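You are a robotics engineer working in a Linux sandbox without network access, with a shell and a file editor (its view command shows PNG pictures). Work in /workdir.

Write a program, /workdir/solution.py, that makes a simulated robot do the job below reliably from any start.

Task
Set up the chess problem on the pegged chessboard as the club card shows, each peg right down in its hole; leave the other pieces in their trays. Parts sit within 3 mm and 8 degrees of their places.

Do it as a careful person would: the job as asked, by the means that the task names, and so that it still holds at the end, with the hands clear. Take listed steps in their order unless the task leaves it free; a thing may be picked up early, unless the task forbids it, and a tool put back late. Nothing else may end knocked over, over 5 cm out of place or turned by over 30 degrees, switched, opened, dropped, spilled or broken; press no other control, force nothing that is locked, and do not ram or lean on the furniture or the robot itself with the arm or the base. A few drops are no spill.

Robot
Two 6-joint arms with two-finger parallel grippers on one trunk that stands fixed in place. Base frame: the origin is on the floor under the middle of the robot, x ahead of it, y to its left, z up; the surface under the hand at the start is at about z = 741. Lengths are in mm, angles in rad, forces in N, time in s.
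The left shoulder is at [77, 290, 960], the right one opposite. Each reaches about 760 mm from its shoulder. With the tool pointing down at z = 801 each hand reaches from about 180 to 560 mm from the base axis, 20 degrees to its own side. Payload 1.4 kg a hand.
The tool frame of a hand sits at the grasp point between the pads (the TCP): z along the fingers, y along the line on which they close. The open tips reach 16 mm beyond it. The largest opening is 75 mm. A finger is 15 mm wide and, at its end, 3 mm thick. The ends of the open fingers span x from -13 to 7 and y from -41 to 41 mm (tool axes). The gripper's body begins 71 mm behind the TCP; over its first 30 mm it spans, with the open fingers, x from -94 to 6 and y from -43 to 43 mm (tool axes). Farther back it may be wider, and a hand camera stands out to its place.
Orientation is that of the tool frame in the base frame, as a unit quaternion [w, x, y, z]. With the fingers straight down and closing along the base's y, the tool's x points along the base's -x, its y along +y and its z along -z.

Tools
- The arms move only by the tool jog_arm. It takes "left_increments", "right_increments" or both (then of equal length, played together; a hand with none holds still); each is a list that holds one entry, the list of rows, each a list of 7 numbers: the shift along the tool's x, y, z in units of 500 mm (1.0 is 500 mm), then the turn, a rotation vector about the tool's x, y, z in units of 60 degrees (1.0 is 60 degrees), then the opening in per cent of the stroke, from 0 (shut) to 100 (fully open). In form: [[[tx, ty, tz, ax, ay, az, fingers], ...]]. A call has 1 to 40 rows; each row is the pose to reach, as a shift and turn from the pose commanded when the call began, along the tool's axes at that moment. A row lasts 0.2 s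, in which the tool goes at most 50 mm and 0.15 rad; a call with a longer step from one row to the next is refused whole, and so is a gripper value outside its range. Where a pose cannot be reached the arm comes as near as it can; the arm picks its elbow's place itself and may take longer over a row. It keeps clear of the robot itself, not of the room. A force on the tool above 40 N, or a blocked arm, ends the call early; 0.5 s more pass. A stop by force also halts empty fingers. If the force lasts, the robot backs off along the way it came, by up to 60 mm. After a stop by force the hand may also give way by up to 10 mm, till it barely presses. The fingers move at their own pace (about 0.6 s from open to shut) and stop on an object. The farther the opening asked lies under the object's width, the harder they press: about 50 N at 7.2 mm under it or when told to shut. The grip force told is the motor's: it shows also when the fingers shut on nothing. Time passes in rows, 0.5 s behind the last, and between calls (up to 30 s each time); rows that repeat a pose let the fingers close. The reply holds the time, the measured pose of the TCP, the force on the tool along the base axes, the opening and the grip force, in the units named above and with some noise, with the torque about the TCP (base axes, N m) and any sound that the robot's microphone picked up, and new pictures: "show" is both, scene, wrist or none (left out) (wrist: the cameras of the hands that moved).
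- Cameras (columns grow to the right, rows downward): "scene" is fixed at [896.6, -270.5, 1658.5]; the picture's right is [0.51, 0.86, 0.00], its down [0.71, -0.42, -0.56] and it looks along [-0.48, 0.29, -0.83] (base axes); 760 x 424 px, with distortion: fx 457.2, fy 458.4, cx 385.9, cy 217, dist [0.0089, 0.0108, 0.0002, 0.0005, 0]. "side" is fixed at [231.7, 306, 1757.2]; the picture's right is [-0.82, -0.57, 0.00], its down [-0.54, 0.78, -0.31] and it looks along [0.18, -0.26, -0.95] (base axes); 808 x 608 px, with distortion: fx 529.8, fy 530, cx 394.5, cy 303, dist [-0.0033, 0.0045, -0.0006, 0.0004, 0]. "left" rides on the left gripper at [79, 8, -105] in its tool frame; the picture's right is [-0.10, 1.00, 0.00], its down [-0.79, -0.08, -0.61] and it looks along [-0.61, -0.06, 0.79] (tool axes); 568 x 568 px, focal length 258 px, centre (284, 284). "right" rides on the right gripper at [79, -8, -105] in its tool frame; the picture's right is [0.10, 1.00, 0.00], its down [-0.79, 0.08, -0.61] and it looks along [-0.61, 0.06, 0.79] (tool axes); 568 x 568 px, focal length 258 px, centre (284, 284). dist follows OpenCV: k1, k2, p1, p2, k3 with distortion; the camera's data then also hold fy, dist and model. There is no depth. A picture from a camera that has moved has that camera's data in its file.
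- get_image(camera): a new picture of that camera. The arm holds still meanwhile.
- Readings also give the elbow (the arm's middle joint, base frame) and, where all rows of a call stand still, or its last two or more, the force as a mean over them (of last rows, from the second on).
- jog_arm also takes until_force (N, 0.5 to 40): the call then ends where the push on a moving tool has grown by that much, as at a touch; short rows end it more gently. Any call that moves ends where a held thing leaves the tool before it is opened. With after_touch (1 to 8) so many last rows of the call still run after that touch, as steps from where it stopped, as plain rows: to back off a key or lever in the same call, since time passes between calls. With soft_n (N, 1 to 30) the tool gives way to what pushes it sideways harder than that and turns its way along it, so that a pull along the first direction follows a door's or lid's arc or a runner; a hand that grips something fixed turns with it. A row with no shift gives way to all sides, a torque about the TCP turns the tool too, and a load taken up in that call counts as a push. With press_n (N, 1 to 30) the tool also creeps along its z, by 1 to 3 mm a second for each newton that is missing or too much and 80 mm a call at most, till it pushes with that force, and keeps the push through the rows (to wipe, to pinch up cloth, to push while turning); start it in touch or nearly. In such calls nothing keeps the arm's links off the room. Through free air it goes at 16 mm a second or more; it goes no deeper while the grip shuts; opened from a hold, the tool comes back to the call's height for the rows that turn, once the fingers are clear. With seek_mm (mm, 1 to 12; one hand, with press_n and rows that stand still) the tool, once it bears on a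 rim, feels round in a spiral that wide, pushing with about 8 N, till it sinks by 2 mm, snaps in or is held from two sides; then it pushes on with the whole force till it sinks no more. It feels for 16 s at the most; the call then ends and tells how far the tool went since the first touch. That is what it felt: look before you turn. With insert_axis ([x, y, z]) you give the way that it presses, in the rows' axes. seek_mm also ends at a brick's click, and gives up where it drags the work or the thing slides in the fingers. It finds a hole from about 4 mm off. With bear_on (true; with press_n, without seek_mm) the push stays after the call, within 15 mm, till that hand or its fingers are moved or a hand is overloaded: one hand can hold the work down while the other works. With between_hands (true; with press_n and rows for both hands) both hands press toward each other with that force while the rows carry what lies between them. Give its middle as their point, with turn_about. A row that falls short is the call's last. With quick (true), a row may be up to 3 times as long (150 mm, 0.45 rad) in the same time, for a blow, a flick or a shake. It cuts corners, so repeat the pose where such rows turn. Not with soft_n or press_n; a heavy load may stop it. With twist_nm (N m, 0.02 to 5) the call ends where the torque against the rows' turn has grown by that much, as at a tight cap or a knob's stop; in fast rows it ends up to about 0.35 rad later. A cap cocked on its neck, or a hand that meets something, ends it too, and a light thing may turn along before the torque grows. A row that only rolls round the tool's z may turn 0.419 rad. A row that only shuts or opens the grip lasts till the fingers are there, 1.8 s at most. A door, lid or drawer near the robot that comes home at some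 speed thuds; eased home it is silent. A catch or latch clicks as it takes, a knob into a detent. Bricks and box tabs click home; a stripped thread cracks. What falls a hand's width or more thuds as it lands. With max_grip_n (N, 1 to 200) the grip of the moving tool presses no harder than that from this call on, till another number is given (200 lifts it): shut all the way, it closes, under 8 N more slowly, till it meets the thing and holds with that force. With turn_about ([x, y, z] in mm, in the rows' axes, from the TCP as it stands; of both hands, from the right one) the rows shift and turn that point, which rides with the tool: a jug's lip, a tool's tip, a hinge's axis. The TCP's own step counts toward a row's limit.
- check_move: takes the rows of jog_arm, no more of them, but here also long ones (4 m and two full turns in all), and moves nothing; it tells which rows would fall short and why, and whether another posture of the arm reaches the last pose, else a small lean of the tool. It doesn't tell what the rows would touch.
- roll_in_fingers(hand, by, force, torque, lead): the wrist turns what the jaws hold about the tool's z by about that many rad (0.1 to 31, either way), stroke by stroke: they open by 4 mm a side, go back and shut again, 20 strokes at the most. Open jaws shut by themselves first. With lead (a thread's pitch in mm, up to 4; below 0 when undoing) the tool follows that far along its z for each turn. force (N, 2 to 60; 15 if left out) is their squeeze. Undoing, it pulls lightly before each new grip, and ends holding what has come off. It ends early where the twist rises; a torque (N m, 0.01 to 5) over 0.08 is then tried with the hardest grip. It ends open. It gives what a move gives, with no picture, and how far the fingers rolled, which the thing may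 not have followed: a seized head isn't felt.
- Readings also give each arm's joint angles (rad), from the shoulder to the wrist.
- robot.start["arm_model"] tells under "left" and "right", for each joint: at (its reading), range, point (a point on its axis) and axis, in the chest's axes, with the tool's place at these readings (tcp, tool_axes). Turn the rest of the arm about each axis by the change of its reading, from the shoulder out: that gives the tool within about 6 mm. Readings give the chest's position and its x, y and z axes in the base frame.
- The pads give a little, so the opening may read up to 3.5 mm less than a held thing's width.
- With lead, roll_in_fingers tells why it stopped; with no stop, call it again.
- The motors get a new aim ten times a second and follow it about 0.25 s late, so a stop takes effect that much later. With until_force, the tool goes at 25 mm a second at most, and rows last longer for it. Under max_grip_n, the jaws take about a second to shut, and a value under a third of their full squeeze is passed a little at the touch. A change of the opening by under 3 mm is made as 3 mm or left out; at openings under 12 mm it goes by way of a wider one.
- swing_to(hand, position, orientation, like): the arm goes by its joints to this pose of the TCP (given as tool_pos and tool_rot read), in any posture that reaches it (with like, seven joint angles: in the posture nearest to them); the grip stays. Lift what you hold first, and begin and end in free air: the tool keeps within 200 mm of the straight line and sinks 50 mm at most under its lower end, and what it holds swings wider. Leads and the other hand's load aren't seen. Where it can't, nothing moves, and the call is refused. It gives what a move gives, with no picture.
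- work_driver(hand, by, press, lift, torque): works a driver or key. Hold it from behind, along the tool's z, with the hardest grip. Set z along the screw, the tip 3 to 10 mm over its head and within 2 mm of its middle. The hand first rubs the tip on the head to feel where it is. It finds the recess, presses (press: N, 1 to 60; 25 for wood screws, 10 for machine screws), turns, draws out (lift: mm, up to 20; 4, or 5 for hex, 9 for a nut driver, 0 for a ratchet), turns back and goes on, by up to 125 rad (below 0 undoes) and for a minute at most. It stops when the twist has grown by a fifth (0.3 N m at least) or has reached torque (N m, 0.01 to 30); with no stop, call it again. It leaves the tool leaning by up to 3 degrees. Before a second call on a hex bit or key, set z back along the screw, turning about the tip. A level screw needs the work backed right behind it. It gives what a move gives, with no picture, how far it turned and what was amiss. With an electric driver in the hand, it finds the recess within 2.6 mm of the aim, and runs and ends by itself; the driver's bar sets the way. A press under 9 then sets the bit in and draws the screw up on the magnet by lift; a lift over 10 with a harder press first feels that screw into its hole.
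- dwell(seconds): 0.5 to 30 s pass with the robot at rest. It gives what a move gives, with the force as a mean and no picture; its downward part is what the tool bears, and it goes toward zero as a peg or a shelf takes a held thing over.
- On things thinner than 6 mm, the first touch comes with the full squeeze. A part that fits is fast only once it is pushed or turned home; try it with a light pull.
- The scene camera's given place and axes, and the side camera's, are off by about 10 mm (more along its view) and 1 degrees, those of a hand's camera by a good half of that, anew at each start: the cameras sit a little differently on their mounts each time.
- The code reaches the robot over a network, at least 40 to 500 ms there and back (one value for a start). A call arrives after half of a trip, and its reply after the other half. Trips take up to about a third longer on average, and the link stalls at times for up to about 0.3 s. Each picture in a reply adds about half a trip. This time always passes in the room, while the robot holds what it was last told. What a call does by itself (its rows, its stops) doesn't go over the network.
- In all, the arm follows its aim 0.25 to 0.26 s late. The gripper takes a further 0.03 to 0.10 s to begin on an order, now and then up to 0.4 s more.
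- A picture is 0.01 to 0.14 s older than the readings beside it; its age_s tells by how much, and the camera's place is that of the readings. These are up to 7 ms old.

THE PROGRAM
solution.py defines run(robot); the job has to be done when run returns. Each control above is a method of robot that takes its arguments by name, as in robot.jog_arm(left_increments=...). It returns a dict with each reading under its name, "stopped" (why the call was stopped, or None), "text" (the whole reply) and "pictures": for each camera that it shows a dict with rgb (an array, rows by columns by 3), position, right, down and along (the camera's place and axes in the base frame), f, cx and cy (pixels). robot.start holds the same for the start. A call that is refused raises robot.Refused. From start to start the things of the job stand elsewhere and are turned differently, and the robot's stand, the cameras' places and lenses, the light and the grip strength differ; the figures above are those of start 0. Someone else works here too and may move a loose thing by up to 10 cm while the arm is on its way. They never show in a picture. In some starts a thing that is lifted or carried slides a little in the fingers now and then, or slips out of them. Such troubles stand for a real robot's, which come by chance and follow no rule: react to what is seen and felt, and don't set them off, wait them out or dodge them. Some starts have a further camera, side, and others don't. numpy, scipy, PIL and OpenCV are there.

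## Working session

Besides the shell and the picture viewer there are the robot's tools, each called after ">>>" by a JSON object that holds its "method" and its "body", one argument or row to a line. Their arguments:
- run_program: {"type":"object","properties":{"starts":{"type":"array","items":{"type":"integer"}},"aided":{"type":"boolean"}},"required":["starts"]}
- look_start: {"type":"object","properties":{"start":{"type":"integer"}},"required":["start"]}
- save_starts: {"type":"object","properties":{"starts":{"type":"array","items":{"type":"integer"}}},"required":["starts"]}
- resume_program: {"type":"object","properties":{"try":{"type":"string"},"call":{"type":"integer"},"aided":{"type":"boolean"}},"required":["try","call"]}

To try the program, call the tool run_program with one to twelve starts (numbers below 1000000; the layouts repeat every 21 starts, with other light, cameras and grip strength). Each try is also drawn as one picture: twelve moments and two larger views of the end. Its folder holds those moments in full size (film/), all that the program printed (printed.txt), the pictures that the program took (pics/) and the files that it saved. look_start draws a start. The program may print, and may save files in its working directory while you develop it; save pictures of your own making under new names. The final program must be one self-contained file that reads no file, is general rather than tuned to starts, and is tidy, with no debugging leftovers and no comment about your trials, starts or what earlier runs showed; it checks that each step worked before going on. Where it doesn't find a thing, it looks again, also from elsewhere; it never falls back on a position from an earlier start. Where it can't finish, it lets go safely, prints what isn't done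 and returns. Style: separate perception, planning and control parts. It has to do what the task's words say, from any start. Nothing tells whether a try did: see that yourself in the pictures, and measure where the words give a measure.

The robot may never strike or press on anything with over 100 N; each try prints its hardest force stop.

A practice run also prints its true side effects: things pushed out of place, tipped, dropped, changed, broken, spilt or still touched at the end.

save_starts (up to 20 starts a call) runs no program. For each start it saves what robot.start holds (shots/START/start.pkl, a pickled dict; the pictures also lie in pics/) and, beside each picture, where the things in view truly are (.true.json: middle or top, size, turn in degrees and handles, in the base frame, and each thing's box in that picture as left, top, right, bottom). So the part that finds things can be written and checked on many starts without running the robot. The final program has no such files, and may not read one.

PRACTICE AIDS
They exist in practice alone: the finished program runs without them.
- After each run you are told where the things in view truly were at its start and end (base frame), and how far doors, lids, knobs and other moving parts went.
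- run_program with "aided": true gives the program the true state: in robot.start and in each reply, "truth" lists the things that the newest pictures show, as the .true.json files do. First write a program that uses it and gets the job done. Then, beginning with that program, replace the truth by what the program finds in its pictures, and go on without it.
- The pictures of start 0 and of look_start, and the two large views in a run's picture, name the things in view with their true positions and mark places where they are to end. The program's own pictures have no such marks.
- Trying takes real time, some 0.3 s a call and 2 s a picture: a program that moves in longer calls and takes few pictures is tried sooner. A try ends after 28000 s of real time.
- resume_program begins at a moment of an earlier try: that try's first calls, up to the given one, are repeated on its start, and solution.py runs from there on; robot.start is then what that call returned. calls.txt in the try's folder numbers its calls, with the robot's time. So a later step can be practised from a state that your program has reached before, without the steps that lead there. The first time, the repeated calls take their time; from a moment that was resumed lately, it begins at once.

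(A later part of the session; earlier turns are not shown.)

```bash
cd /workdir && cat src/j_grasps.py src/k_arm.py
```

```text
# ======================================================================================
# Planning: grips, and the stops of a piece on its way to its square.
#
# A grip is known by its height on the piece and by its angle: the tool's tilt at which the
# held piece is upright. Far squares are reached only with a large tilt, and a lying piece
# can seldom be taken at such an angle. So it may have to be stood in a spare hole and
# gripped anew there, and before that to be laid down on the table another way round.
# ======================================================================================

GRIP_HEIGHTS = {"king": (54, 41, 26), "queen": (53.5, 40, 26), "bishop": (41, 34, 26),
                "rook": (40, 35, 26), "pawn": (33, 30, 27), "knight": (35, 30, 25)}
GRIP_ANGLES = np.arange(-160, 161, 4) * DEG
GRIP_DEPTHS = {11.0: 0.0, 7.0: 0.03, 5.5: 0.1, 4.0: 0.3}  # From the fingertips, with their risks.
LEEWAYS = {9.0: 0.0, 6.0: 0.15, 3.5: 0.5}  # Between each open pad and the piece, with their risks.
MOST_LEAN = 25 * DEG


def lean_risk(shape, lean):
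    """The risk of setting a leaning peg into its hole and letting it swing upright in the fingers."""
    most = MOST_LEAN if shape.round else MOST_LEAN / 2
    return 1.2 * shortfall(-np.abs(lean), -most, -3 * DEG)


def pad_points(axes, depth):
    """Where on the pads (tool frame) to hold a piece: near their lowest corner."""
    inset = min(depth, 8.0)
    x = np.interp(axes[..., 2, 0], [-0.35, 0.35], [6.3 - inset, -4.9 + 0.42 * inset])
    return np.multiply.outer(x, EX) + (FINGERTIP - depth) * UP


def beyond_pad(points):
    """How far points (tool frame) lie outside the pads' outline."""
    x, z = points[..., 0], points[..., 2] - FINGERTIP
    return np.maximum(np.maximum(z, x - 6.3), 0.69 * z - 0.72 * (x + 4.9))


def resting_axes(piece):
    """The piece's axes; if it lies, rolled so that y is level."""
    if piece.upright:
        return piece.frame[:3, :3]
    across = unit(np.cross(UP, piece.axis) + 1e-6 * piece.frame[:3, 1])
    return np.c_[np.cross(across, piece.axis), across, piece.axis]


def standing_in(piece, hole):
    heading = bearing(piece.frame[:3, 0]) if piece.upright else 0.0
    return replace(piece, frame=pose(about(UP, heading), hole - PEG_LENGTH * UP))


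def lying_at(piece, spot, heading):
    axes = about(UP, heading) @ about(EY, piece.shape.resting_tilt) @ about(UP, np.pi / 2)
    frame = pose(axes, spot - axes[:, 2] * piece.shape.length / 2)
    return replace(piece, frame=shifted(frame, UP * (spot[2] - out_of(frame, piece.shape.corners)[:, 2].min())))


@dataclass
class Hold:
    """A way for a hand to take a piece."""
    hand: str
    tool: np.ndarray  # In the piece's frame.
    height: float
    opening: float


class Holds:
    """For one hand and one pose of a piece: the safest tool pose for each grip, and its risk.
    A piece that is only thought to be there may be turned about its axis at will."""

    def __init__(self, room, piece, real):
        self.room, self.piece, self.real = room, piece, real
        self.heights = GRIP_HEIGHTS[piece.shape.kind]
        self.risk = np.full((len(self.heights), len(GRIP_ANGLES)), np.inf)
        self.tools, self.openings = np.zeros(self.risk.shape + (4, 4)), np.zeros(self.risk.shape)
        if norm(level(piece.middle - shoulder(room.hand))) < 760:
            for row, skew in itertools.product(range(len(self.heights)), (0, 15, -15, 30, -30, 45, -45)):
                if skew == 0 or (real and not piece.upright):
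                    self._try(row, skew * DEG)

    def _orientations(self, skew):
        """Tool axes with the fingers pointing downward, each with its column, roll and risk."""
        rolls, risks = np.arange(0, 360, 12) * DEG, np.zeros(30)
        if not self.piece.upright:
            aside = np.array([0, 7, -7, 14, -14] if self.real else [0]) * DEG
            rolls, risks = np.r_[aside, aside + np.pi], np.tile(0.8 * (aside / (14 * DEG))**2, 2)
        which, columns = np.indices((len(rolls), len(GRIP_ANGLES))).reshape(2, -1)
        axes = resting_axes(self.piece) @ about(EX, skew) @ facing(rolls[which], GRIP_ANGLES[columns])
        risks = risks[which] + (skew / (30 * DEG))**2
        if self.real and not self.piece.shape.round:
            off_flank = np.arccos(np.abs(unit(level(axes[:, :, 1] @ self.piece.frame[:3, :3]))[:, 1]).clip(0, 1))
            risks += np.interp(off_flank / DEG, [0, 25, 45, 70, 90], [0, 0.15, 1.0, 0.4, 0.3])
        downward = axes[:, 2, 2] < -0.5
        return axes[downward], columns[downward], risks[downward]

    def _try(self, row, skew):
        piece, height = self.piece, self.heights[row]
        axes, columns, risks = self._orientations(skew)
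        width = piece.shape.width_at(height)
        for depth, depth_risk in GRIP_DEPTHS.items():
            tools = pose(axes, piece.at(height) - (axes @ pad_points(axes, depth)[..., None])[..., 0])
            foot = carried(inverse(tools), piece.at([15.0])) + np.cross(piece.axis @ axes, EY)[:, None] * [[-6], [6]]
            basic = risks + 0.3 * row + depth_risk + shortfall(beyond_pad(foot).min(1), 0.5, 2.5)
            basic += self.room.posture_risk(tools, 10 if piece.upright else 40)
            for leeway, leeway_risk in LEEWAYS.items():
                opening = width / np.cos(skew) + 24 * abs(np.tan(skew)) + 2 * leeway
                self._rate(row, columns, tools, basic + leeway_risk, opening, width)

    def _rate(self, row, columns, tools, basic, opening, width):
        """Enters the tool poses that beat their column's best, trying the likeliest first."""
        order = np.lexsort((basic, columns))
        ranks = np.arange(len(order)) - np.searchsorted(columns[order], columns[order])
        for batch in (order[ranks < 2], order[ranks >= 2]):
            batch = batch[basic[batch] < self.risk[row, columns[batch]] - 0.02]
            tips = carried(tools[batch], lattice([-4.9, 6.3], np.array([-1, 1]) * (opening / 2 + 3), [FINGERTIP]))
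            batch = batch[self.room.scene.ground_gap(tips).min(1) > 0]
            if len(batch):
                fingers = hand_balls(self.room.hand, opening)[:2 * len(FINGER)]
                leeway = (self.piece.gap(carried(tools[batch], fingers)) - fingers[:, 3]).min(1)
                risks = basic[batch] + 0.3 * shortfall(leeway, 1.5, 4.0)
                risks += self.room.risk(tools[batch], hand_balls(self.room.hand, opening + 2.5, width))
                for k, risk in zip(batch, risks):
                    if risk < self.risk[row, columns[k]]:
                        cell = row, columns[k]
                        self.risk[cell], self.tools[cell], self.openings[cell] = risk, tools[k], opening

    @cached_property
    def putting_risk(self):
        """The risk of bringing the piece into this pose, for each grip that it comes in."""
        risk = self.risk - 0.3 * np.arange(len(self.heights))[:, None]
        if self.piece.upright:
            risk[0] = (risk[0] + lean_risk(self.piece.shape, GRIP_ANGLES[:, None] - GRIP_ANGLES)).min(1)
        return risk

    def hold(self, cell):
        return Hold(self.room.hand, inverse(self.piece.frame) @ self.tools[cell], self.heights[cell[0]],
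                    self.openings[cell])


@dataclass
class Route:
    """The next move of a piece, to a hole or onto the table, and the risk of its whole way."""
    risk: float = np.inf
    hold: Hold = None
    stop: Piece = None


class Router:
    """Finds the safest way of one piece to a hole, with up to two stops between."""

    MOVE_RISK = 1.0

    def __init__(self, scene, eyes, piece, ignore=()):
        self.scene, self.piece, self.tables = scene, piece, {}
        self.rooms = {eye.hand: Room(scene, eye, parked(OTHER[eye.hand]), [piece, *ignore]) for eye in eyes}

    def holds(self, stop, hand):
        if (stop, hand) not in self.tables:
            self.tables[stop, hand] = Holds(self.rooms[hand], stop, stop is self.piece)
        return self.tables[stop, hand]

    @property
    def taking_risk(self):
        return min(self.holds(self.piece, hand).risk.min() for hand in HANDS)

    def onward(self, start, goals):
        """The best move from one pose to any of some others, each given with the risk left there."""
        best = Route()
        for hand, (goal, rest) in itertools.product(HANDS, sorted(goals.items(), key=lambda entry: entry[1])):
            taking = self.holds(start, hand)
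            if taking.risk.min() + self.MOVE_RISK + rest < best.risk:
                risks = taking.risk + self.holds(goal, hand).putting_risk + self.MOVE_RISK + rest
                if risks.min() < best.risk:
                    best = Route(risks.min(), taking.hold(np.unravel_index(risks.argmin(), risks.shape)), goal)
        return best

    def _is_free(self, spot, radius):
        return all(norm(level(other.middle - spot)) > radius for other in self.rooms["left"].pieces)

    @cached_property
    def spare_holes(self):
        """The piece stood in some free holes along the board's near edge."""
        holes = sorted(map(self.scene.board.hole, SQUARES), key=lambda hole: hole @ self.scene.board.away)[:8]
        holes = np.array(sorted(holes, key=lambda hole: hole[1]))[[0, 2, 5, 7]]
        holes = np.vstack([holes, holes + 2 * SQUARE * self.scene.board.away])
        holes = holes[cdist(holes, [self.scene.board.hole(square) for square in self.scene.problem]).min(1) > 5]
        return [standing_in(self.piece, hole) for hole in holes if self._is_free(hole, 50)]

    @cached_property
    def table_spots(self):
        """The piece laid on the table in front of the board, in several places and directions."""
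        board = self.scene.board
        spots = [board.frame[:3, 3] - (BOARD_HALF + 85) * board.away + aside * np.cross(UP, board.away)
                 for aside in (-70, 70)]
        return [lying_at(self.piece, spot, heading * DEG) for spot in spots if self._is_free(spot, 85)
                for heading in range(0, 360, 30)]

    def route_to(self, goals):
        """The best route to any of some poses."""
        goals = dict.fromkeys(goals, 0.0)
        best = self.onward(self.piece, goals)
        least = self.taking_risk + 2 * self.MOVE_RISK
        for stops in (self.spare_holes, self.table_spots):
            if best.risk > least:
                goals.update({stop: self.onward(stop, goals).risk for stop in stops if stop not in goals})
                best = self.onward(self.piece, goals)
            least += 0.7
        return best


@dataclass
class Shove:
    """A push with the shut fingers that brings a lying piece to where it can be taken."""
    risk: float = np.inf
    hold: Hold = None
    stroke: np.ndarray = None


def shoved(piece, height, stroke):
    """A lying piece after a sideways push: near an end, it swings round its other end."""
    ends = PEG_LENGTH + 3, GRIP_HEIGHTS[piece.shape.kind][0]
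    if ends[0] < height < ends[1]:
        return replace(piece, frame=shifted(piece.frame, stroke))
    pivot = piece.at(sum(ends) - height)
    lever = level(piece.at(height) - pivot)
    return piece.moved(np.r_[0, 0, 0, turn_of(aligning(lever, lever + stroke))], pivot)


def plan_push(room, piece, height, stroke):
    """The risk and the start pose of the safest push against a lying piece."""
    heading, tilt = lattice(np.arange(0, 360, 15), np.arange(-16, 49, 8))[:, :2].T * DEG
    axes, balls, way = facing(bearing(stroke) + heading, tilt), hand_balls(room.hand, 0.0), unit(stroke)
    body = out_of(piece.frame, piece.shape.filling[np.abs(piece.shape.filling[:, 2] - height) < 4])
    offsets, best = carried(pose(axes), balls), (np.inf, None)
    bottom = (offsets[..., 2] - balls[:, 3]).min(1)
    for overlap, shallow in ((9.0, 0.0), (6.0, 0.1), (4.0, 0.3), (2.5, 0.8)):
        low = offsets[..., 2] - balls[:, 3] < bottom[:, None] + overlap + 3
        front = np.where(low, offsets @ way + balls[:, 3], -np.inf).max(1)
        aside = level(axes @ [0.7, 0, FINGERTIP])
        aside -= np.outer(aside @ way, way)
        back = ((body - piece.at(height)) @ way).min() - front - 5
        tools = pose(axes, level(piece.at(height)) - aside + np.outer(back, way)
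                     + np.outer(body[:, 2].max() - overlap - bottom, UP))
        along = [shifted(tools, share * (stroke + 5 * way)) for share in (0, 0.5, 1)]
        risks = shallow + np.max([room.posture_risk(poses, 40) + room.risk(poses, balls) for poses in along], axis=0)
        risks += 0.3 * shortfall((piece.gap(carried(tools, balls)) - balls[:, 3]).min(1), 1.0, 3.5)
        if risks.min() < best[0]:
            best = risks.min(), tools[risks.argmin()]
    return best


def plan_shove(rooms, piece):
    """The shove after which a lying piece is most safely taken; its risk includes that."""
    best, head = Shove(), GRIP_HEIGHTS[piece.shape.kind][0]
    heights = PEG_LENGTH + 3, PEG_LENGTH + 0.3 * head, head
    for room, height, side, length in itertools.product(rooms, heights, (1, -1), (10, 18, 32)):
        stroke = side * length * resting_axes(piece)[:, 1]
        after = shoved(piece, height, stroke)
        before, body = (out_of(each.frame, piece.shape.filling[::7]) for each in (piece, after))
        sunk = min(room.scene.ground_gap(before).min(), 0) - room.scene.ground_gap(body).min()
        if sunk < 1.5 and room.piece_gap(body, 0.0).min() > 12 and norm(piece.middle - shoulder(room.hand)) < 780:
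            risk, tool = plan_push(room, piece, height, stroke)
            if risk < best.risk:
                risk += min(Holds(room, after, True).risk.min(), 5 - length / 20)
            if risk < best.risk:
                best = Shove(risk, Hold(room.hand, inverse(piece.frame) @ tool, height, 0.0), stroke + 5 * unit(stroke))
    return best


# ======================================================================================
# Planning: putting down a held piece. `grip` is the piece as it lies in the tool's frame.
# ======================================================================================

def orientations(in_tool, in_world, count):
    """Tool axes, all round, that bring a direction in the tool onto one in the world."""
    return about(in_world, np.arange(count) * 2 * np.pi / count) @ aligning(in_tool, in_world)


def plan_entry(room, grip, height, width, hole, near=None):
    """The safest tool pose with the peg's tip at a hole's mouth, and the opening to let go with.
    The tool keeps these axes till the piece is home. None if there is no such pose."""
    best, least = None, np.inf
    tip, pivot, leans = grip.at(0.0), grip.at(height), np.arange(-28, 29, 4) * DEG
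    for lean in sorted(leans, key=abs):
        axes = orientations(about(EY, lean) @ grip.axis, UP, 45)
        entry, home = pose(axes, hole - axes @ tip), pose(axes, hole + (height - PEG_LENGTH) * UP - axes @ pivot)
        basic = np.minimum(lean_risk(grip.shape, lean), 2.0) + abs(lean) + np.maximum(
            room.posture_risk(entry, 3), room.posture_risk(home, 10))
        if near is not None:
            basic += angle_between(axes[:, :, 1], near[:3, 1])
        load = placed(grip.frame, grip.shape.balls)
        basic += shortfall((room.piece_gap(carried(entry, load), load[:, 3]) - load[:, 3]).min(1), 0, 6)
        for leeway, leeway_risk in ((6.0, 0.0), (3.5, 0.3)):
            fit, opening = np.flatnonzero(basic + leeway_risk < least), width + 2 * leeway
            if len(fit):
                risks = basic[fit] + leeway_risk + np.maximum(
                    room.risk(shifted(entry[fit], -3 * UP), hand_balls(room.hand, width)),
                    room.risk(home[fit], hand_balls(room.hand, width, opening)))
                if risks.min() < least:
                    best, least = (entry[fit[risks.argmin()]], opening), risks.min()
    return best


def plan_laying(room, grip, width, stops):
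    """The safest tool pose that lays the held piece down like one of some stops, or None."""
    balls, tools, risks = hand_balls(room.hand, width, width + 12), [], []
    for stop, pitch in itertools.product(stops, np.array([0, 6, -6, 14, -14, 30, -30]) * DEG):
        axes = orientations(grip.axis, about(resting_axes(stop)[:, 1], pitch) @ stop.axis, 90)
        axes = axes[(np.abs(axes[:, 2, 1]) < 0.1) & (axes[:, 2, 2] < 0)]
        lowest = (axes[:, 2] @ out_of(grip.frame, grip.shape.corners).T).min(1)
        drop = np.maximum(lowest - (axes[:, 2] @ balls[:, :3].T - balls[:, 3]).min(1) + 0.7, 0)
        tools.extend(pose(axes, level(stop.middle - axes @ grip.middle) + np.outer(TABLE + drop - lowest, UP)))
        risks.extend(0.15 * drop + 3 * abs(pitch))
    if not tools:
        return None
    tools = np.array(tools)
    risks += room.posture_risk(tools, 40) + room.risk(tools, balls)
    return tools[risks.argmin()] if np.isfinite(risks.min()) else None
# ======================================================================================
# Control: one arm.
# ======================================================================================

class Setback(Exception):
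    """A step didn't work; the scene has to be looked at again."""


class Arm:
    """Moves a hand to true poses, closing the loop on its readings, and takes its pictures."""

    def __init__(self, robot, hand):
        self.robot, self.hand = robot, hand
        self._take_in(robot.start)
        self.command, self.aim = self.reading, FULL_OPENING
        picture = (robot.start if hand in robot.start["pictures"] else robot.get_image(camera=hand))["pictures"][hand]
        self.eye = Eye(hand, picture, self.reading)

    def _take_in(self, reply):
        joints = np.delete(np.array(reply[f"{self.hand}_joint angles"], float), 2)
        self.reading = pose(tool_at(self.hand, joints)[:3, :3], reply[f"{self.hand}_tool_pos"])
        self.opening = float(reply[f"{self.hand}_grip_width"])
        self.force = np.array(reply.get(f"{self.hand}_mean force", reply[f"{self.hand}_contact_force"]), float)

    @property
    def tool(self):
        return self.eye.errors.true_pose(self.reading)

    def _play(self, commands, **options):
        """Runs through commanded poses, a row each; returns the last reply."""
        for begin in range(0, len(commands), 40):
            batch = np.array(commands[begin:begin + 40])
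            steps = inverse(self.command) @ batch
            rows = np.c_[steps[:, :3, 3] / 500, turn_of(steps) / (60 * DEG),
                         np.full(len(steps), np.clip(100 * self.aim / FULL_OPENING, 0, 100))]
            try:
                reply = self.robot.jog_arm(**{f"{self.hand}_increments": [rows.tolist()]}, **options)
            except self.robot.Refused as refusal:
                raise Setback(f"the {self.hand} arm refused a move: {refusal}") from None
            self._take_in(reply)
            self.command = batch[-1]
            if reply["stopped"] or norm(self.command[:3, 3] - self.reading[:3, 3]) > 40:
                self.command = self.reading
                raise Setback(f"the {self.hand} arm stopped short: {reply['stopped']}")
        return reply

    def follow(self, tools, step=30.0):
        """Goes through true tool poses, at most a step (mm) a row."""
        sag = np.clip(self.command[2, 3] - self.reading[2, 3], 0, 15) * UP
        fine = [self.command]
        for reading in self.eye.errors.reading_for(np.array(tools)):
            fine.extend(straight(fine[-1], shifted(reading, sag), step / 5, 0.025))
        commands = [self.command]
        for here, following in zip(fine, fine[1:]):
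            twist = twist_between(commands[-1], following)
            if norm(twist[:3]) > step or norm(twist[3:]) > 0.125:
                commands.append(here)
        self._play(commands[1:] + fine[-1:] * 3)

    def nudge(self, shift, step=3.0, turn=(0, 0, 0)):
        """Shifts and turns the commanded pose, which keeps its lead over sag and friction."""
        commands = list(straight(self.command, twisted(self.command, np.r_[shift, turn]), step, 0.05))
        self._play(commands + commands[-1:])

    def rise(self, height, step=5.0):
        """Goes straight up, after giving up any push downward."""
        self.nudge((height + max(self.reading[2, 3] - self.command[2, 3], 0)) * UP, step)

    def glide(self, tool, step=6.0):
        """Goes straight to a true pose nearby."""
        twist = twist_between(self.reading, self.eye.errors.reading_for(tool))
        self.nudge(twist[:3], step, twist[3:] * (norm(twist[3:]) > 1.0 * DEG))

    def settle(self, place, point=(0, 0, 0), tolerance=(0.7, 0.7, 1.5), tries=5):
        """Brings a point of the tool to a true place against sag and friction; returns the miss."""
        miss = place - out_of(self.tool, point)
        for _ in range(tries):
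            if norm(miss / tolerance) < 1:
                break
            self.nudge(0.9 * miss * (np.abs(miss) > 0.4 * np.array(tolerance)))
            miss = place - out_of(self.tool, point)
        return miss

    def set_fingers(self, opening, **options):
        self.aim = opening
        self._play([self.command] * 3, **options)

    def look(self):
        reply = self.robot.get_image(camera=self.hand)
        view = self.eye.view(reply["pictures"][self.hand], self.opening)
        self.reading = view.reading
        return view
```

```bash
cd /workdir && cat src/l_crew.py src/m_handling.py src/n_job.py
```

```text
# ======================================================================================
# Control: looking around.
# ======================================================================================

class Crew:
    """Both arms in their scene: moves them through free air and has them look at things."""

    def __init__(self, robot):
        self.scene = Scene()
        self.arms = {hand: Arm(robot, hand) for hand in HANDS}

    def room(self, hand):
        return Room(self.scene, self.arms[hand].eye, self.arms[OTHER[hand]].tool)

    def travel(self, hand, tool, opening=FULL_OPENING, margin=25.0, load=None):
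        """Takes a hand to a pose through free air, with an opening or with a load."""
        arm = self.arms[hand]
        if load is None:
            balls = hand_balls(hand, arm.opening, opening)
        else:
            balls = np.vstack([hand_balls(hand, arm.opening), load])
        room = self.room(hand)
        way = plan_way(room, arm.tool, room.within_reach(tool), balls, margin)
        if way is None:
            raise Setback(f"there is no free way for the {hand} arm")
        if load is None:
            if arm.aim != opening and way[0, 2, 3] > arm.tool[2, 3] + margin / 2:
                arm.follow(way[:1], 15.0)
            arm.aim = opening
        arm.follow(way)

    def park(self, hand):
        if norm(self.arms[hand].tool[:3, 3] - parked(hand)[:3, 3]) > 50:
            self.travel(hand, parked(hand))

    def hand_for(self, spot):
        """The hand that is nearer to a spot; the other one makes way."""
        hand = min(HANDS, key=lambda hand: norm(spot - shoulder(hand)))
        self.park(OTHER[hand])
        return hand

    def look(self, hand, point):
        """A new view whose pose is corrected by the landmarks near a point."""
        arm, other = self.arms[hand], self.arms[OTHER[hand]]
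        view = arm.look()
        view.block(placed(other.tool, hand_balls(other.hand, other.opening), 2.0))
        arm.eye.locate(view, self.scene.landmarks_near(point))
        return view

    def look_at(self, hand, target, distance, turn, elevation):
        """A view of a target, from a direction turned aside from the arm's own."""
        heading = bearing(target - shoulder(hand)) + turn
        tool = best_viewpoint(self.room(hand), target, distance, heading, elevation, self.arms[hand].tool)
        if tool is None:
            raise Setback(f"the {hand} arm has no place to look from")
        self.travel(hand, tool)
        return self.look(hand, target)

    def _get_bearings(self, hand, least):
        """Looks over the table, at least so many times, till the camera's mount and the board are found."""
        arm, views = self.arms[hand], []
        self.park(OTHER[hand])
        for tool in overviews(hand):
            self.travel(hand, tool)
            views.append(arm.look())
            mount = measure_mount(views) if len(views) >= least else None
            if mount is None:
                continue
            arm.eye.mount = mount
            for view in views:
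                view.mount = mount
            seen = [frame for frame in map(Board.search, views) if frame is not None]
            if len(seen) >= 2:
                self.scene.board = self.scene.board or Board(set_level(seen[-1]))
                return [view for view in views if arm.eye.locate_afresh(view, self.scene.board)]
        raise Setback(f"the {hand} camera doesn't find the board")

    def find_furniture(self, looks):
        self.scene.board, self.scene.trays = None, []
        views = [view for hand in HANDS for view in self._get_bearings(hand, looks)]
        self.scene.trays = Tray.search(views, self.scene.board)
        if len(self.scene.trays) < 2:
            raise Setback("a tray isn't found")

    def read_card(self):
        """Looks at the card from one place after another till its diagram is clear."""
        card = Card(self.scene.board)
        for number, (distance, turn, hand) in enumerate(itertools.product((390, 460), (0, 14, -14), HANDS[::-1])):
            self.park(OTHER[hand])
            card.take_in(self.look_at(hand, card.middle + 50 * EY, distance, turn * DEG, 28 * DEG))
            problem = card.read(1.25 - 0.02 * number) if number else None
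            if problem:
                return problem
        raise Setback("the card can't be read")

    def survey(self, frame, afresh=False, turn=40 * DEG):
        """Searches the table round a frame's origin for the lost pieces or, afresh, for any."""
        hand = self.hand_for(frame[:3, 3])
        corners = out_of(frame, rectangle(np.array([0, -15]), np.array([50, 55]), RACK_TOP))
        views = [self.look_at(hand, corner, 275, side * turn, 60 * DEG) for side in (-1, 1) for corner in corners[::-side]]
        spots = out_of(frame, lattice(np.arange(-215, 216, 3), np.arange(-230, 165, 3)))
        self.scene.search([view for view in views if view.located], spots, afresh)

    def examine(self, piece, turns=(-42, 42), radius=120):
        """Has a close look at a piece's place: measures the piece, checks its neighbours and
        searches there for what is lost."""
        spot = level(piece.middle) + (TABLE + 20) * UP
        hand = self.hand_for(spot)
        views = [self.look_at(hand, spot, 230, turn * DEG, 58 * DEG) for turn in turns]
        self.scene.lose_vanished(views, spot)
        if piece in self.scene.pieces:
            self.scene.refit(views, piece)
        spots = lattice(*[np.arange(-radius, radius + 1, 3)] * 2)
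        self.scene.search(views, spot + spots[norm(spots) < radius])
# ======================================================================================
# Control: handling a piece.
# ======================================================================================

class Handler:
    """Handles one piece with one hand. At a hole, the other hand's camera helps."""

    FIRM_GRIP, LOOSE_GRIP = 24.0, 6.0

    def __init__(self, crew, piece, hold):
        self.crew, self.scene, self.piece, self.hold = crew, crew.scene, piece, hold
        self.hand, self.arm = hold.hand, crew.arms[hold.hand]
        self.goal = piece.frame @ hold.tool  # The tool pose that is being worked toward.
        self.grip = None  # While the piece is held: the piece as it lies in the tool's frame.

    def _aim_at_piece(self):
        """Looks at the resting piece; returns the tool pose for the hold."""
        view = self.crew.look(self.hand, self.piece.middle)
        spot = self.piece.at(self.hold.height)
        seen, agreement = self.scene.sighted([view], self.piece, self.hold.height)
        if self.scene.lose_vanished([view], spot) or agreement < Tracker.GOOD_FIT:
            raise Setback(f"things round the {self.piece} aren't where they were")
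        return shifted(self.piece.frame @ self.hold.tool, seen.at(self.hold.height) - spot)

    def _reach(self):
        """Brings the hand down to the hold in stages, looking at each; returns the way back up."""
        goal = self.goal
        up = unit(UP - goal[:3, 1] * goal[2, 1])
        top = out_of(self.piece.frame, self.piece.shape.corners)[:, 2].max()
        clear = up * (top + 11 - out_of(goal, FINGERTIP * UP)[2])
        self.crew.park(OTHER[self.hand])
        self.crew.travel(self.hand, shifted(goal, clear + 30 * up), self.hold.opening, 20.0)
        self.arm.glide(shifted(self._aim_at_piece(), clear))
        goal = self._aim_at_piece()
        self.arm.settle(goal[:3, 3] + clear - 3 * up, tolerance=(1.0, 1.0, 3.0))
        self.arm.nudge(goal[:3, 3] + up - self.arm.tool[:3, 3], 4.0)
        tolerance = np.array([1.2, 1.2, 2.0 if self.piece.upright else 0.9])
        for tries, leniency in ((3, [0.3, 0.3, 0.3]), (2, [0.8, 0.8, 1.6]), (2, [2.0, 2.0, 3.0])):
            self.arm.settle(goal[:3, 3], tolerance=tolerance, tries=tries)
            goal = self._aim_at_piece()
            if norm((goal[:3, 3] - self.arm.tool[:3, 3]) / (tolerance + leniency)) < 1:
                return clear
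        raise Setback(f"the fingers don't get down to the {self.piece}")

    def shove(self, stroke):
        clear = self._reach()
        end = self.arm.tool[:3, 3] + stroke
        self.arm.nudge(stroke, 2.0)
        self.arm.settle(end, tolerance=(2.5, 2.5, 5.0), tries=2)
        self.arm.nudge(clear + 20 * UP - 3 * unit(stroke), 6.0)

    def pick(self):
        self._reach()
        self.arm.set_fingers(0.0, max_grip_n=self.FIRM_GRIP)
        self.scene.pieces.remove(self.piece)
        grip = replace(self.piece, frame=inverse(self.hold.tool))
        turn = turn_of(aligning(grip.axis, grip.axis * [1, 0, 1]))
        self.grip = grip.moved(np.r_[0, 0, 0, turn], grip.at(self.hold.height))
        self._check_fingers()
        self.arm.rise(16, 4.0)
        self.arm.rise(14, 7.0)
        self._measure([self.crew.look(self.hand, self.piece.middle)])

    @property
    def held(self):
        """The held piece, where it is now."""
        return replace(self.grip, frame=self.arm.tool @ self.grip.frame)

    def _check_fingers(self):
        if self.arm.opening < 4:
            raise Setback(f"the {self.piece} isn't in the fingers")

    def _measure(self, views, doubt=1.0):
        """Measures how the piece lies in the fingers; the first view is this hand's."""
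        self._check_fingers()
        held, tool = self.held, views[0].tool
        spreads = Tracker.GRIPPED * (1 if held.shape.round else np.array([1, 1.5, 1, 2.5, 1, 2.5]))
        tracker = Tracker(self.scene, views, held)
        seen, agreement = max((tracker.follow(held, held.at(self.hold.height), tool[:3, :3], factor * spreads)
                               for factor in (doubt, 2.0)), key=lambda found: found[1])
        if agreement < tracker.GOOD_FIT:
            raise Setback(f"the {self.piece} isn't seen in the fingers")
        self.grip = replace(seen, frame=inverse(self.arm.tool) @ seen.frame)

    def _carry(self, tool):
        self.crew.travel(self.hand, tool, margin=16.0, load=placed(self.grip.frame, self.grip.shape.balls))
        self._check_fingers()

    def _let_go(self, opening):
        """Opens the fingers and takes them up, clear of the piece."""
        self.piece.frame, self.grip = self.held.frame, None
        self.scene.pieces.append(self.piece)
        self.arm.set_fingers(opening)
        self.arm.rise(42)

    def lay_down(self, stops):
        tool = plan_laying(self.crew.room(self.hand), self.grip, self.arm.opening, stops)
        if tool is None:
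            raise Setback(f"there is no way to lay the {self.piece} down")
        self.goal = tool
        self._carry(shifted(tool, 45 * UP))
        self.crew.look(self.hand, tool[:3, 3])
        self.arm.glide(shifted(tool, 3 * UP))
        self.arm.settle(tool[:3, 3], tolerance=(4.0, 4.0, 1.0), tries=3)
        self._let_go(self.arm.opening + 12)

    def _plan_entry(self, hole, near=None):
        room = Room(self.scene, self.arm.eye, parked(OTHER[self.hand]))
        plan = plan_entry(room, self.grip, self.hold.height, self.arm.opening, hole, near)
        if plan is None:
            raise Setback(f"the {self.piece} can't be set in as it is held")
        self.goal = plan[0]
        return plan

    def _watch(self, hole):
        """Measures the held piece with both cameras; returns where its peg's tip is from the hole."""
        self._measure([self.crew.look(hand, hole) for hand in (self.hand, OTHER[self.hand])], 0.6)
        return self.held.at(0.0) - hole

    def _come_over(self, hole):
        """Brings the peg over a hole and the other camera beside it; returns the opening to let go with."""
        entry, _ = self._plan_entry(hole)
        self._carry(shifted(entry, 32 * UP))
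        self._measure([self.crew.look(self.hand, hole)])
        entry, _ = self._plan_entry(hole, entry)
        self.arm.glide(shifted(entry, 15 * UP))
        lookout = best_lookout(self.crew.room(OTHER[self.hand]), replace(self.grip, frame=entry @ self.grip.frame),
                               (entry @ self.arm.eye.mount)[:3, 3], placed(entry, hand_balls(self.hand, self.arm.opening)))
        if lookout is None:
            raise Setback("the other camera has no sight of the hole")
        self.crew.travel(OTHER[self.hand], lookout)
        self._watch(hole)
        entry, opening = self._plan_entry(hole, entry)
        self.arm.glide(shifted(entry, 6 * UP), 4.0)
        return opening

    def _lower_tip(self, hole, depth):
        """Lowers the peg's tip to a depth in the hole, or till it is held up."""
        travel = self.held.at(0.0)[2] - hole[2] + depth + 9
        while travel > 1:
            miss = hole - depth * UP - self.held.at(0.0)
            if miss[2] > -0.7:
                break
            sink = min(max(-miss[2], 1.0), 4.5, travel)
            self.arm.nudge(0.5 * level(miss).clip(-1.5, 1.5) - sink * UP, 2.0)
            travel -= sink

    def _enter(self, hole):
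        """Aims the peg, sets its tip into the hole and stands the piece up; tells if the peg is in."""
        for tolerance in (0.8, 0.9, 1.1, 1.3):
            self.arm.settle(hole + 2.5 * UP, self.grip.at(0.0), (0.5, 0.5, 1.6))
            if norm(self._watch(hole)[:2]) < tolerance:
                break
        for _ in range(3):
            lean = angle_between(self.held.axis, UP)
            self._lower_tip(hole, np.interp(lean / DEG, [5, 10, 25], [6.5, 5.0, 3.5]))
            tip = self._watch(hole)
            if tip[2] > -1.5 or norm(tip[:2]) > 3.0:
                return False
            if angle_between(self.held.axis, UP) < 5 * DEG:
                return True
            self._stand_up(hole)
        return False

    def _stand_up(self, hole):
        """With the peg's tip in the hole, leads the piece upright; it swings in the loosened grip."""
        self.arm.set_fingers(0.0, max_grip_n=self.LOOSE_GRIP)
        pivot, tip = self.grip.at(self.hold.height), hole - 3.5 * UP
        for axis in (unit(self.held.axis + UP), UP):
            self.arm.settle(tip + self.hold.height * axis, pivot, (1.5, 1.5, 2.0), 3)
        upright = into(self.arm.tool, tip)
        self.grip = self.grip.moved(np.r_[0, 0, 0, turn_of(aligning(self.grip.axis, pivot - upright))], pivot)

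    def set_in(self, hole):
        """Sets the held piece right down in a hole, lets go and checks that it sits there."""
        opening = self._come_over(hole)
        for _ in range(7):
            if self._enter(hole):
                break
            self.arm.rise(5 + max(hole[2] - self.held.at(0.0)[2], 0), 3.0)
            self._watch(hole)
        else:
            raise Setback(f"the peg of the {self.piece} doesn't go in")
        self._lower_tip(hole, PEG_LENGTH)
        self._let_go(opening)
        views = [self.crew.look(hand, hole) for hand in HANDS]
        home = standing_in(self.piece, hole)
        seen, agreement = Tracker(self.scene, views, home).follow(home, hole, np.eye(3), Tracker.IN_HOLE)
        if agreement < Tracker.GOOD_FIT or not seen.sits_in(hole):
            self.scene.lose(self.piece)
            raise Setback(f"the {self.piece} isn't seen sitting in its hole")
        self.piece.frame = standing_in(seen, hole).frame

    def recover(self, stops):
        """After a setback: gets the hand clear and lays down what it still holds."""
        for _ in range(3):
            self.scene.failed_poses.append(self.goal)
            if self.grip is not None and self.arm.opening < 4:
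                self.piece.frame, self.grip = self.held.frame, None
                self.scene.lose(self.piece)
            try:
                if self.arm.tool[2, 3] < TABLE + OVER_ANY_PIECE:
                    self.arm.rise(25)
                self.crew.park(OTHER[self.hand])
                if self.grip is not None:
                    self.lay_down(stops)
                return
            except Setback as setback:
                print(f"Trying another way out, as {setback}.")
        if self.grip is not None:
            self._put_down_here()

    def _put_down_here(self):
        """Lowers the held piece to just above whatever is beneath it, and lets go."""
        drops = np.arange(0, 400, 2.0)
        balls = np.vstack([hand_balls(self.hand, self.arm.opening + 8), placed(self.grip.frame, self.grip.shape.balls)])
        gaps = self.crew.room(self.hand).gap(shifted(self.arm.tool, -np.outer(drops, UP)), balls)
        self.arm.nudge(-drops[np.argmax(gaps < 2)] * UP, 6.0)
        self._let_go(self.arm.opening + 8)
# ======================================================================================
# Control: the job.
# ======================================================================================

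class Job:
    """Fills the card's squares, far ones first, and looks again after every setback."""

    MOST_STEPS = 14  # For one square.

    def __init__(self, robot):
        self.crew = Crew(robot)
        self.scene, self.steps = self.crew.scene, {}

    def _occupant(self, square):
        """The right piece if it sits on its square, else None."""
        hole = self.scene.board.hole(square)
        return next((piece for piece in self.scene.pieces
                     if piece.name == self.scene.problem[square] and piece.sits_in(hole)), None)

    def open_squares(self):
        squares = [square for square in self.scene.problem if self._occupant(square) is None]
        return sorted(squares, key=lambda square: -self.scene.board.hole(square)[0])

    def _candidates(self, square):
        placed_well = [self._occupant(other) for other in self.scene.problem]
        return [piece for piece in self.scene.pieces if piece.name == self.scene.problem[square] and piece not in placed_well]

    def _router(self, piece, ignore=()):
        return Router(self.scene, [arm.eye for arm in self.crew.arms.values()], piece, ignore)

    def _search_for(self, square):
        """Looks for a piece for a square: where it was last seen, then all over the table."""
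        for piece in [lost for lost in self.scene.lost if lost.name == self.scene.problem[square]]:
            self.crew.examine(piece, (-50, -15, 20, 55), 170)
        board = self.scene.board
        fronts = [pose(about(UP, -np.pi / 2), board.frame[:3, 3] + [-240, aside, 0]) for aside in (-200, 200)]
        for frame in [tray.frame for tray in self.scene.trays] + [board.frame] + fronts:
            if not self._candidates(square):
                self.crew.survey(frame, True, (50 - 5 * (self.steps[square] % 4)) * DEG)
        if not self._candidates(square):
            self.steps[square] += self.MOST_STEPS // 3
            raise Setback(f"the {' '.join(self.scene.problem[square])} isn't found")

    def _handle(self, router, plan):
        """Carries out a route's next move, or a shove."""
        handler = Handler(self.crew, router.piece, plan.hold)
        try:
            if isinstance(plan, Shove):
                handler.shove(plan.stroke)
                return
            handler.pick()
            if plan.stop.upright:
                handler.set_in(plan.stop.at(PEG_LENGTH))
            else:
                handler.lay_down([plan.stop])
        except Setback:
            handler.recover(router.table_spots)
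            raise

    def _make_way(self, router):
        """For a piece that is hard to take: moves a needed neighbour that is in the way to a spare
        hole, or shoves the piece. Tells if it did either."""
        piece = router.piece
        needed = [other for square in self.open_squares() for other in self._candidates(square) if other is not piece]
        for other in needed:
            if norm(other.middle - piece.middle) < 200 and self._router(piece, [other]).taking_risk + 1.2 < router.taking_risk:
                its_router = self._router(other)
                route = its_router.route_to(its_router.spare_holes)
                if route.hold is not None:
                    self._handle(its_router, route)
                    return True
        shove = Shove() if piece.upright else plan_shove(router.rooms.values(), piece)
        if shove.risk + 0.6 < router.taking_risk:
            self._handle(router, shove)
            return True
        return False

    def _advance(self, square):
        """Takes a piece one move nearer to a square."""
        hole = self.scene.board.hole(square)
        if not self._candidates(square):
            self._search_for(square)
            return
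        piece = min(self._candidates(square), key=lambda piece: norm(piece.middle - hole) - 150 * piece.upright)
        if not self.scene.is_seated(piece):
            self.crew.examine(piece)
            if piece not in self.scene.pieces:
                return
        router = self._router(piece)
        if router.taking_risk < 1.6 or not self._make_way(router):
            route = router.route_to([standing_in(piece, hole)])
            if route.hold is None:
                self.steps[square] += self.MOST_STEPS // 3
                raise Setback(f"there is no way for the {piece} to {square}")
            self._handle(router, route)

    def _persist(self, step, *choices):
        """Carries out a step with each of some choices in turn, till it works."""
        for choice in choices[:-1]:
            try:
                return step(choice)
            except Setback as setback:
                print(f"Looking again, as {setback}.")
        return step(choices[-1])

    def prepare(self):
        self._persist(self.crew.find_furniture, 4, 6, 8)
        self.scene.problem = self.crew.read_card()
        self.steps = dict.fromkeys(self.scene.problem, 0)
        for tray in sorted(self.scene.trays, key=lambda tray: -tray.frame[1, 3]):
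            self._persist(partial(self.crew.survey, tray.frame, True), 40 * DEG, 30 * DEG)

    def work(self):
        while True:
            square = next((square for square in self.open_squares() if self.steps[square] < self.MOST_STEPS), None)
            if square is None:
                return
            self.steps[square] += 1
            try:
                self._advance(square)
            except Setback as setback:
                print(f"Looking again, as {setback}.")
```

```bash
cd /workdir && cat dev/trace.py dev/lib.py dev/n.sh dev/cl.py dev/q1.py dev/ev.py dev/show.py
```

```text
PROBLEM={'g1':('white','king'),'d5':('white','queen'),'h6':('white','knight'),'g2':('white','pawn'),'h8':('black','king'),'e8':('black','rook'),'g7':('black','pawn'),'h7':('black','pawn')}
CUR={};STAT=[]
def _wrap(cls,name,before=None,after=None):
    f=getattr(cls,name)
    def g(s,*a,**k):
        if before:before(s,*a,**k)
        r=f(s,*a,**k)
        try:
            if after:after(s,r,*a,**k)
        except Exception:note('DEV ERROR',_tb.format_exc()[-300:])
        return r
    setattr(cls,name,g)
def _tr(p):
    ts=[t for k,t in TRUTH.items() if k.startswith(f'{p.colour} pegged {p.shape.kind}')]
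    if not ts or 'pegged chessboard' not in TRUTH:return ''
    S=CUR['job'].scene;t=min(ts,key=lambda t:norm(to_world(S,t['centre'])-p.middle))
    return f"| truth d{p.middle-to_world(S,t['centre'])} tilt {t['tilt']} @{t['call']}"
def _pd(p): return f"{p} {p.middle} tilt {angle_between(p.axis,UP)/DEG:.0f} head {bearing(p.axis)/DEG:.0f} {_tr(p)}"
def _td(T): return f"{T[:3,3]} tilt {-np.arcsin(T[2,0])/DEG:.0f} head {bearing(-T[:3,0])/DEG:.0f} roll {np.arcsin(T[2,1])/DEG:.0f}"
def _tag(t):
    def f(s,*a,**k):TAG[0]=t
    return f
def _loc0(s,v,lm):CUR['T']=v.tool
def _loc(s,r,v,lm):
    d=twist_between(CUR['T'],v.tool)
    if not r or norm(d[:3])>5:note('   locate',v.hand[0],TAG[0],r,d*[1,1,1,57,57,57])
_wrap(Eye,'locate',_loc0,_loc)
def _fol(s,r,piece,pivot,axes,spreads):
    record('fit',views=[v.n for v in s.free],piece=(*piece.name,r[0].frame),prior=piece.frame,pivot=pivot,axes=axes,spreads=spreads,agree=r[1],others=[(*p.name,p.frame) for p in s.scene.pieces]);CUR.setdefault('ag',[]).append(f'{r[1]:.2f}')
_wrap(Tracker,'follow',None,_fol)
def _ag():return '/'.join(CUR.pop('ag',[]))
_wrap(Handler,'_aim_at_piece',_tag('aim'),lambda s,r:note('  aim',_ag(),'shift',r[:3,3]-(s.piece.frame@s.hold.tool)[:3,3],'togo',r[:3,3]-s.arm.tool[:3,3],'lead',s.arm.command[:3,3]-s.arm.reading[:3,3]))
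def _m0(s,*a,**k):CUR['g']=s.grip
def _m(s,r,*a,**k):
    g=CUR['g'];h=s.hold.height;note('  held',_ag(),'open',s.arm.opening,'pivot',s.grip.at(h),'gamma %.0f out %.0f'%(np.arctan2(-s.grip.axis[0],-s.grip.axis[2])/DEG,s.grip.axis[1]/DEG),'dtip',s.grip.at(0)-g.at(0),'tilt %.0f'%(angle_between(s.held.axis,UP)/DEG),('tip %s'%(s.held.at(0)-CUR['hole'])) if TAG[0]=='set' else '',_tr(s.held))
_wrap(Handler,'_measure',_m0,_m)
def _si(s,hole):TAG[0]='set';CUR['hole']=hole
_wrap(Handler,'set_in',_si,lambda s,r,h:note('  seated',_ag(),_pd(s.piece)))
_wrap(Handler,'_come_over',None,lambda s,r,h:note('  over',_td(s.arm.tool)))
_wrap(Handler,'_enter',None,lambda s,r,h:r or (note('  ENTER FAILED'),STAT.append('miss')))
_wrap(Handler,'_stand_up',lambda s,h:note('  stand up'))
_wrap(Handler,'lay_down',_tag('lay'),lambda s,r,st:note('  laid',_pd(s.piece)))
_wrap(Handler,'recover',lambda s,*a:note('  RECOVER',_ag(),_sys.exc_info()[1]))
_wrap(Crew,'examine',_tag('examine'));_wrap(Crew,'survey',_tag('survey'))
_wrap(Crew,'find_furniture',_tag('over'),lambda s,r,n:record('scene',board=s.scene.board.frame,trays=[t.frame for t in s.scene.trays]))
def _cr(s,r,c):
    F={q:s._figure(np.mean(p,0)) for q,p in s.patches.items() if p};note('card',len(F),r==PROBLEM,'%.2f'%min([f[1] for f in F.values()]+[9]))
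    if r and r!=PROBLEM:STAT.append('WRONG CARD')
_wrap(Card,'read',None,_cr);_wrap(Crew,'read_card',_tag('card'))
_wrap(Scene,'lose',lambda s,p:note('  LOSE',TAG[0],_pd(p)))
def _s0(s,views,spots,*a,**k):
    CUR['known']=list(s.pieces)
    if s.lost:record('search',views=[v.n for v in views],spots=spots,pieces=[(*p.name,p.frame) for p in s.pieces],lost=[(*p.name,p.frame) for p in s.lost])
_wrap(Scene,'search',_s0,lambda s,r,*a,**k:[note('  found',_pd(p)) for p in s.pieces if p not in CUR['known']])
def _h0(s,router,plan):
    p=router.piece;T=p.frame@plan.hold.tool;k='S' if isinstance(plan,Shove) else 'H' if plan.stop.upright else 'T';STAT.append(k)
    note(' PLAN',k,_pd(p),f'risk {plan.risk:.1f}',plan.hold.hand,'s',plan.hold.height,f'open {plan.hold.opening:.0f}',_td(T),f'skew {np.arcsin(T[:3,1]@p.axis)/DEG:.0f}','pad',into(T,p.at(plan.hold.height)),'to',plan.stroke if k=='S' else plan.stop.middle)
_wrap(Job,'_handle',_h0)
import sys as _sys
def _a0(s,sq):
    note('ADVANCE',sq,s.steps[sq],f'cpu {_time.process_time()-CUR["t0"]:.0f}');flush_views()
    if s.steps[sq]==1:STAT.append(sq+':')
    snapshot(s.crew,str(_N[0]),problem=s.scene.problem,failed=s.scene.failed_poses,steps=dict(s.steps),lost=[(*p.name,p.frame) for p in s.scene.lost])
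    if STAT.count('!')>=LIMIT:raise RuntimeError('too many setbacks')
_wrap(Job,'_advance',_a0)
def _sb(s,msg):Exception.__init__(s,msg);note('SETBACK',msg);STAT.append('!')
Setback.__init__=_sb
_wrap(Job,'__init__',lambda s,r:CUR.update(job=s))
LIMIT=6;RESUME=None
def run(robot):
    robot=Proxy(robot);CUR['t0']=_time.process_time();del STAT[:]
    try:
        if RESUME:
            job=CUR['job']=Job.__new__(Job);job.crew,x=restore(robot,RESUME);job.scene=job.crew.scene;job.scene.problem=x['problem'];job.scene.failed_poses=x.get('failed',[]);job.steps=x['steps'];job.scene.lost=[Piece(a,SHAPES[k],f) for a,k,f in x['lost']]
        else:
            job=Job(robot);job.prepare()
        job.work();print('open',job.open_squares())
        for h in HANDS:job.crew.park(h)
    except Exception: print(_tb.format_exc()[-150:]);note(_tb.format_exc())
    print(*STAT,f'cpu {_time.process_time()-CUR["t0"]:.0f}');flush_views();record('truth',truth=TRUTH)
import glob,pickle,time,sys,os
for _f in sorted(glob.glob('/workdir/src/[a-z]_*.py')): exec(compile(open(_f).read(),_f,'exec'))
from common import load,truth,save,grid
np.set_printoptions(precision=2,suppress=True,linewidth=200)
def rd(l,h):
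    T=tool_at(h,np.delete(np.array(l[h+'_joint angles'],float),2));T[:3,3]=l[h+'_tool_pos'];return T
def mkview(l,h,mount=None,err=None):
    p=l['pictures'][h];T=rd(l,h)
    if mount is None: mount=inverse(T)@pose(rotation(turn_of(np.array([p['right'],p['down'],p['along']]).T)),p['position'])
    return View(p,h,T,l[h+'_grip_width'],T if err is None else err.true_pose(T),mount)
def records(run):
    out=[]
    with open(f'/workdir/runs/{run}/log.pk','rb') as f:
        while True:
            try: out.append(pickle.load(f))
            except (EOFError,pickle.UnpicklingError): return out
def views_of(R):
    V=[]
    for r in R:
        if r['kind']=='view':
            v=View(dict(rgb=r['rgb'],f=r['f'],cx=r['rgb'].shape[1]/2,cy=r['rgb'].shape[0]/2),r['hand'],r['reading'],r['opening'],r['tool'],r['mount'])
            if r.get('mask') is not None:v.unmasked=np.unpackbits(r['mask']).reshape(v.rgb.shape[:2])
            v.tag=r['tag'];v.n=r['n'];v.located=r['located'];v.truth=r['truth'];V.append(v)
    return V
def scene_of(R):
    r=[r for r in R if r['kind']=='scene'][0];S=Scene();S.board=Board(r['board']);S.trays=sorted([Tray(f) for f in r['trays']],key=lambda t:t.frame[1,3]);return S
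def true_frame(t): return pose(about(UP, t['yaw'] * DEG), [*t['centre'][:2], t['foot_top_z'][0]])
def furniture_truth(R):
    T={}
    for r in R:
        for t in (r.get('reply') or {}).get('truth') or []:
            if 'chessboard' in t['name'] or 'chessmen' in t['name']:T.setdefault(t['name'],t)
    return T
def to_world(scene,T,centre):
    names = [n for n in ('pegged chessboard', 'white chessmen tray', 'black chessmen tray') if n in T]
    n = min(names, key=lambda n: norm(np.subtract(T[n]['centre'], centre)))
    F = scene.board.frame if 'board' in n else scene.trays['white' in n].frame
    return out_of(F @ inverse(true_frame(T[n])), centre)
def gam(im,g=.7): return (255*(np.clip(im,0,255)/255)**g).astype('u1')
def crop(v,c,pieces=(),half=45,size=200,ev=None):
    u=v.project(c);h=half*v.focal/max(into(v.camera,c)[2],30);z=size/2/h;M=np.array([[z,0,size/2-z*u[0]],[0,z,size/2-z*u[1]]])
    src=gam(v.rgb) if ev is None else np.dstack([(127+127*v.evidence[ev]).astype('u1')]*3)
    im=cv2.warpAffine(src,M,(size,size),flags=cv2.INTER_CUBIC)
    for p in pieces:
        for a in v.project(p.outline(v)[0])*z+M[:,2]:cv2.circle(im,tuple(a.round().astype(int).tolist()),0,(0,255,0) if ev is None else (255,0,0),-1)
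    return im
class _NoRobot:
    class Refused(Exception):pass
def state(path):
    st=pickle.load(open('/workdir/runs/'+path+'.pk','rb'));c=Crew.__new__(Crew);S=c.scene=Scene()
    S.board=Board(st['board']);S.trays=[Tray(f) for f in st['trays']];S.pieces=[Piece(a,SHAPES[k],f) for a,k,f in st['pieces']];c.arms={};S.problem=st['extra']['problem'];S.failed_poses=st['extra'].get('failed',[])
    for h,d in st['arms'].items():
        a=c.arms[h]=Arm.__new__(Arm);a.robot=_NoRobot();a.hand=h
        a.command,a.aim,a.reading,a.opening=d['command'],d['aim'],d['reading'],d['opening']
        e=a.eye=Eye.__new__(Eye);e.hand=h;e.mount=d['mount'];e.given_mount=d['given'];e.errors=ArmErrors(h);vars(e.errors).update(d['err'])
    return c,st
#!/bin/bash
# n.sh run first last : notes between calls
awk -v a=$2 -v b=$3 '{n=substr($1,2,length($1)-2)+0; if(n>=a&&n<=b)print}' /workdir/runs/$1/notes.txt | sed 's/  */ /g; s/\[ /[/g; s/ \]/]/g; s/| truth//' | cut -c1-${4:-230}
"cl.py run first last: calls"
from lib import *
R=records(sys.argv[1])
for r in R:
    if r['kind']=='call' and int(sys.argv[2])<=r['call']<=int(sys.argv[3]) and r['name']=='jog_arm':
        h=[k for k in r['kw'] if 'incr' in k][0].split('_')[0];rows=np.array(r['kw'][h+'_increments'][0]);T=rd(r['reply'],h);q=r['reply']
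        print(r['call'],h[0],len(rows),'cmd',(T[:3,:3]@rows[-1,:3]*500).round(1),'at',T[:3,3],f"t{-np.arcsin(T[2,0])/DEG:.0f} h{bearing(-T[:3,0])/DEG:.0f}",'F',np.round(q[h+'_contact_force']),'w',q[h+'_grip_width'],q['stopped'] or '')
from lib import *
c,st=state('013_start1/state_275')
S=c.scene;p=[p for p in S.pieces if p.name==('white','knight')][0]
t=time.time();r=Router(S,[a.eye for a in c.arms.values()],p);print(r.taking_risk,time.time()-t)
route=r.route_to([standing_in(p,S.board.hole('h6'))]);print(route.risk,time.time()-t)
goal=p.frame@route.hold.tool;room=c.room('left')
for dz in (0,20,40,60,80,120):
    j,s=room.joints(shifted(goal,dz*UP));print(dz,j,s,room.gap(shifted(goal,dz*UP)[None],hand_balls('left',75,37)))
print(room.joints(c.arms['left'].tool))
"ev.py run colour kind first last [half] : crops with evidence round the true place"
from lib import *
run,col,kind=sys.argv[1:4];R=records(run);S=scene_of(R);T=furniture_truth(R);half=float(sys.argv[6]) if len(sys.argv)>6 else 50
V=[v for v in views_of(R) if int(sys.argv[4])<=v.n<=int(sys.argv[5])]
c=[to_world(S,T,t['centre']) for v in V for t in v.truth if t['name']==f'{col} pegged {kind}'][0];print(c)
V=[v for v in V if v.shows(c+9*DICE).any()][:8];print([(v.n,v.located) for v in V])
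for v in V:evidence_in(v,S)
save('ev.png',grid([crop(v,c,half=half,size=190) for v in V]+[crop(v,c,half=half,size=190,ev=col) for v in V],len(V)))
"show.py run [first last] : all views, with fitted pieces"
from lib import *
run=sys.argv[1];R=records(run);V=views_of(R)
if len(sys.argv)>2:V=[v for v in V if int(sys.argv[2])<=v.n<=int(sys.argv[3])]
ims=[]
for v in V:
    im=gam(v.rgb).copy()
    for r in R:
        if r['kind']=='fit' and v.n in r['views']:
            p=Piece(r['piece'][0],SHAPES[r['piece'][1]],r['piece'][2])
            for a in v.project(p.outline(v)[0])[::2]:cv2.circle(im,tuple(a.round().astype(int).tolist()),1,(0,255,0),-1)
    cv2.putText(im,f'{v.n} {v.hand[0]} {v.tag}',(5,25),0,.9,(255,255,0),2);ims.append(im)
n=min(5,int(np.ceil(np.sqrt(len(ims)*1.3))));s=min(568,1500//n);save('show.png',grid(ims,n,(s,s)))
```

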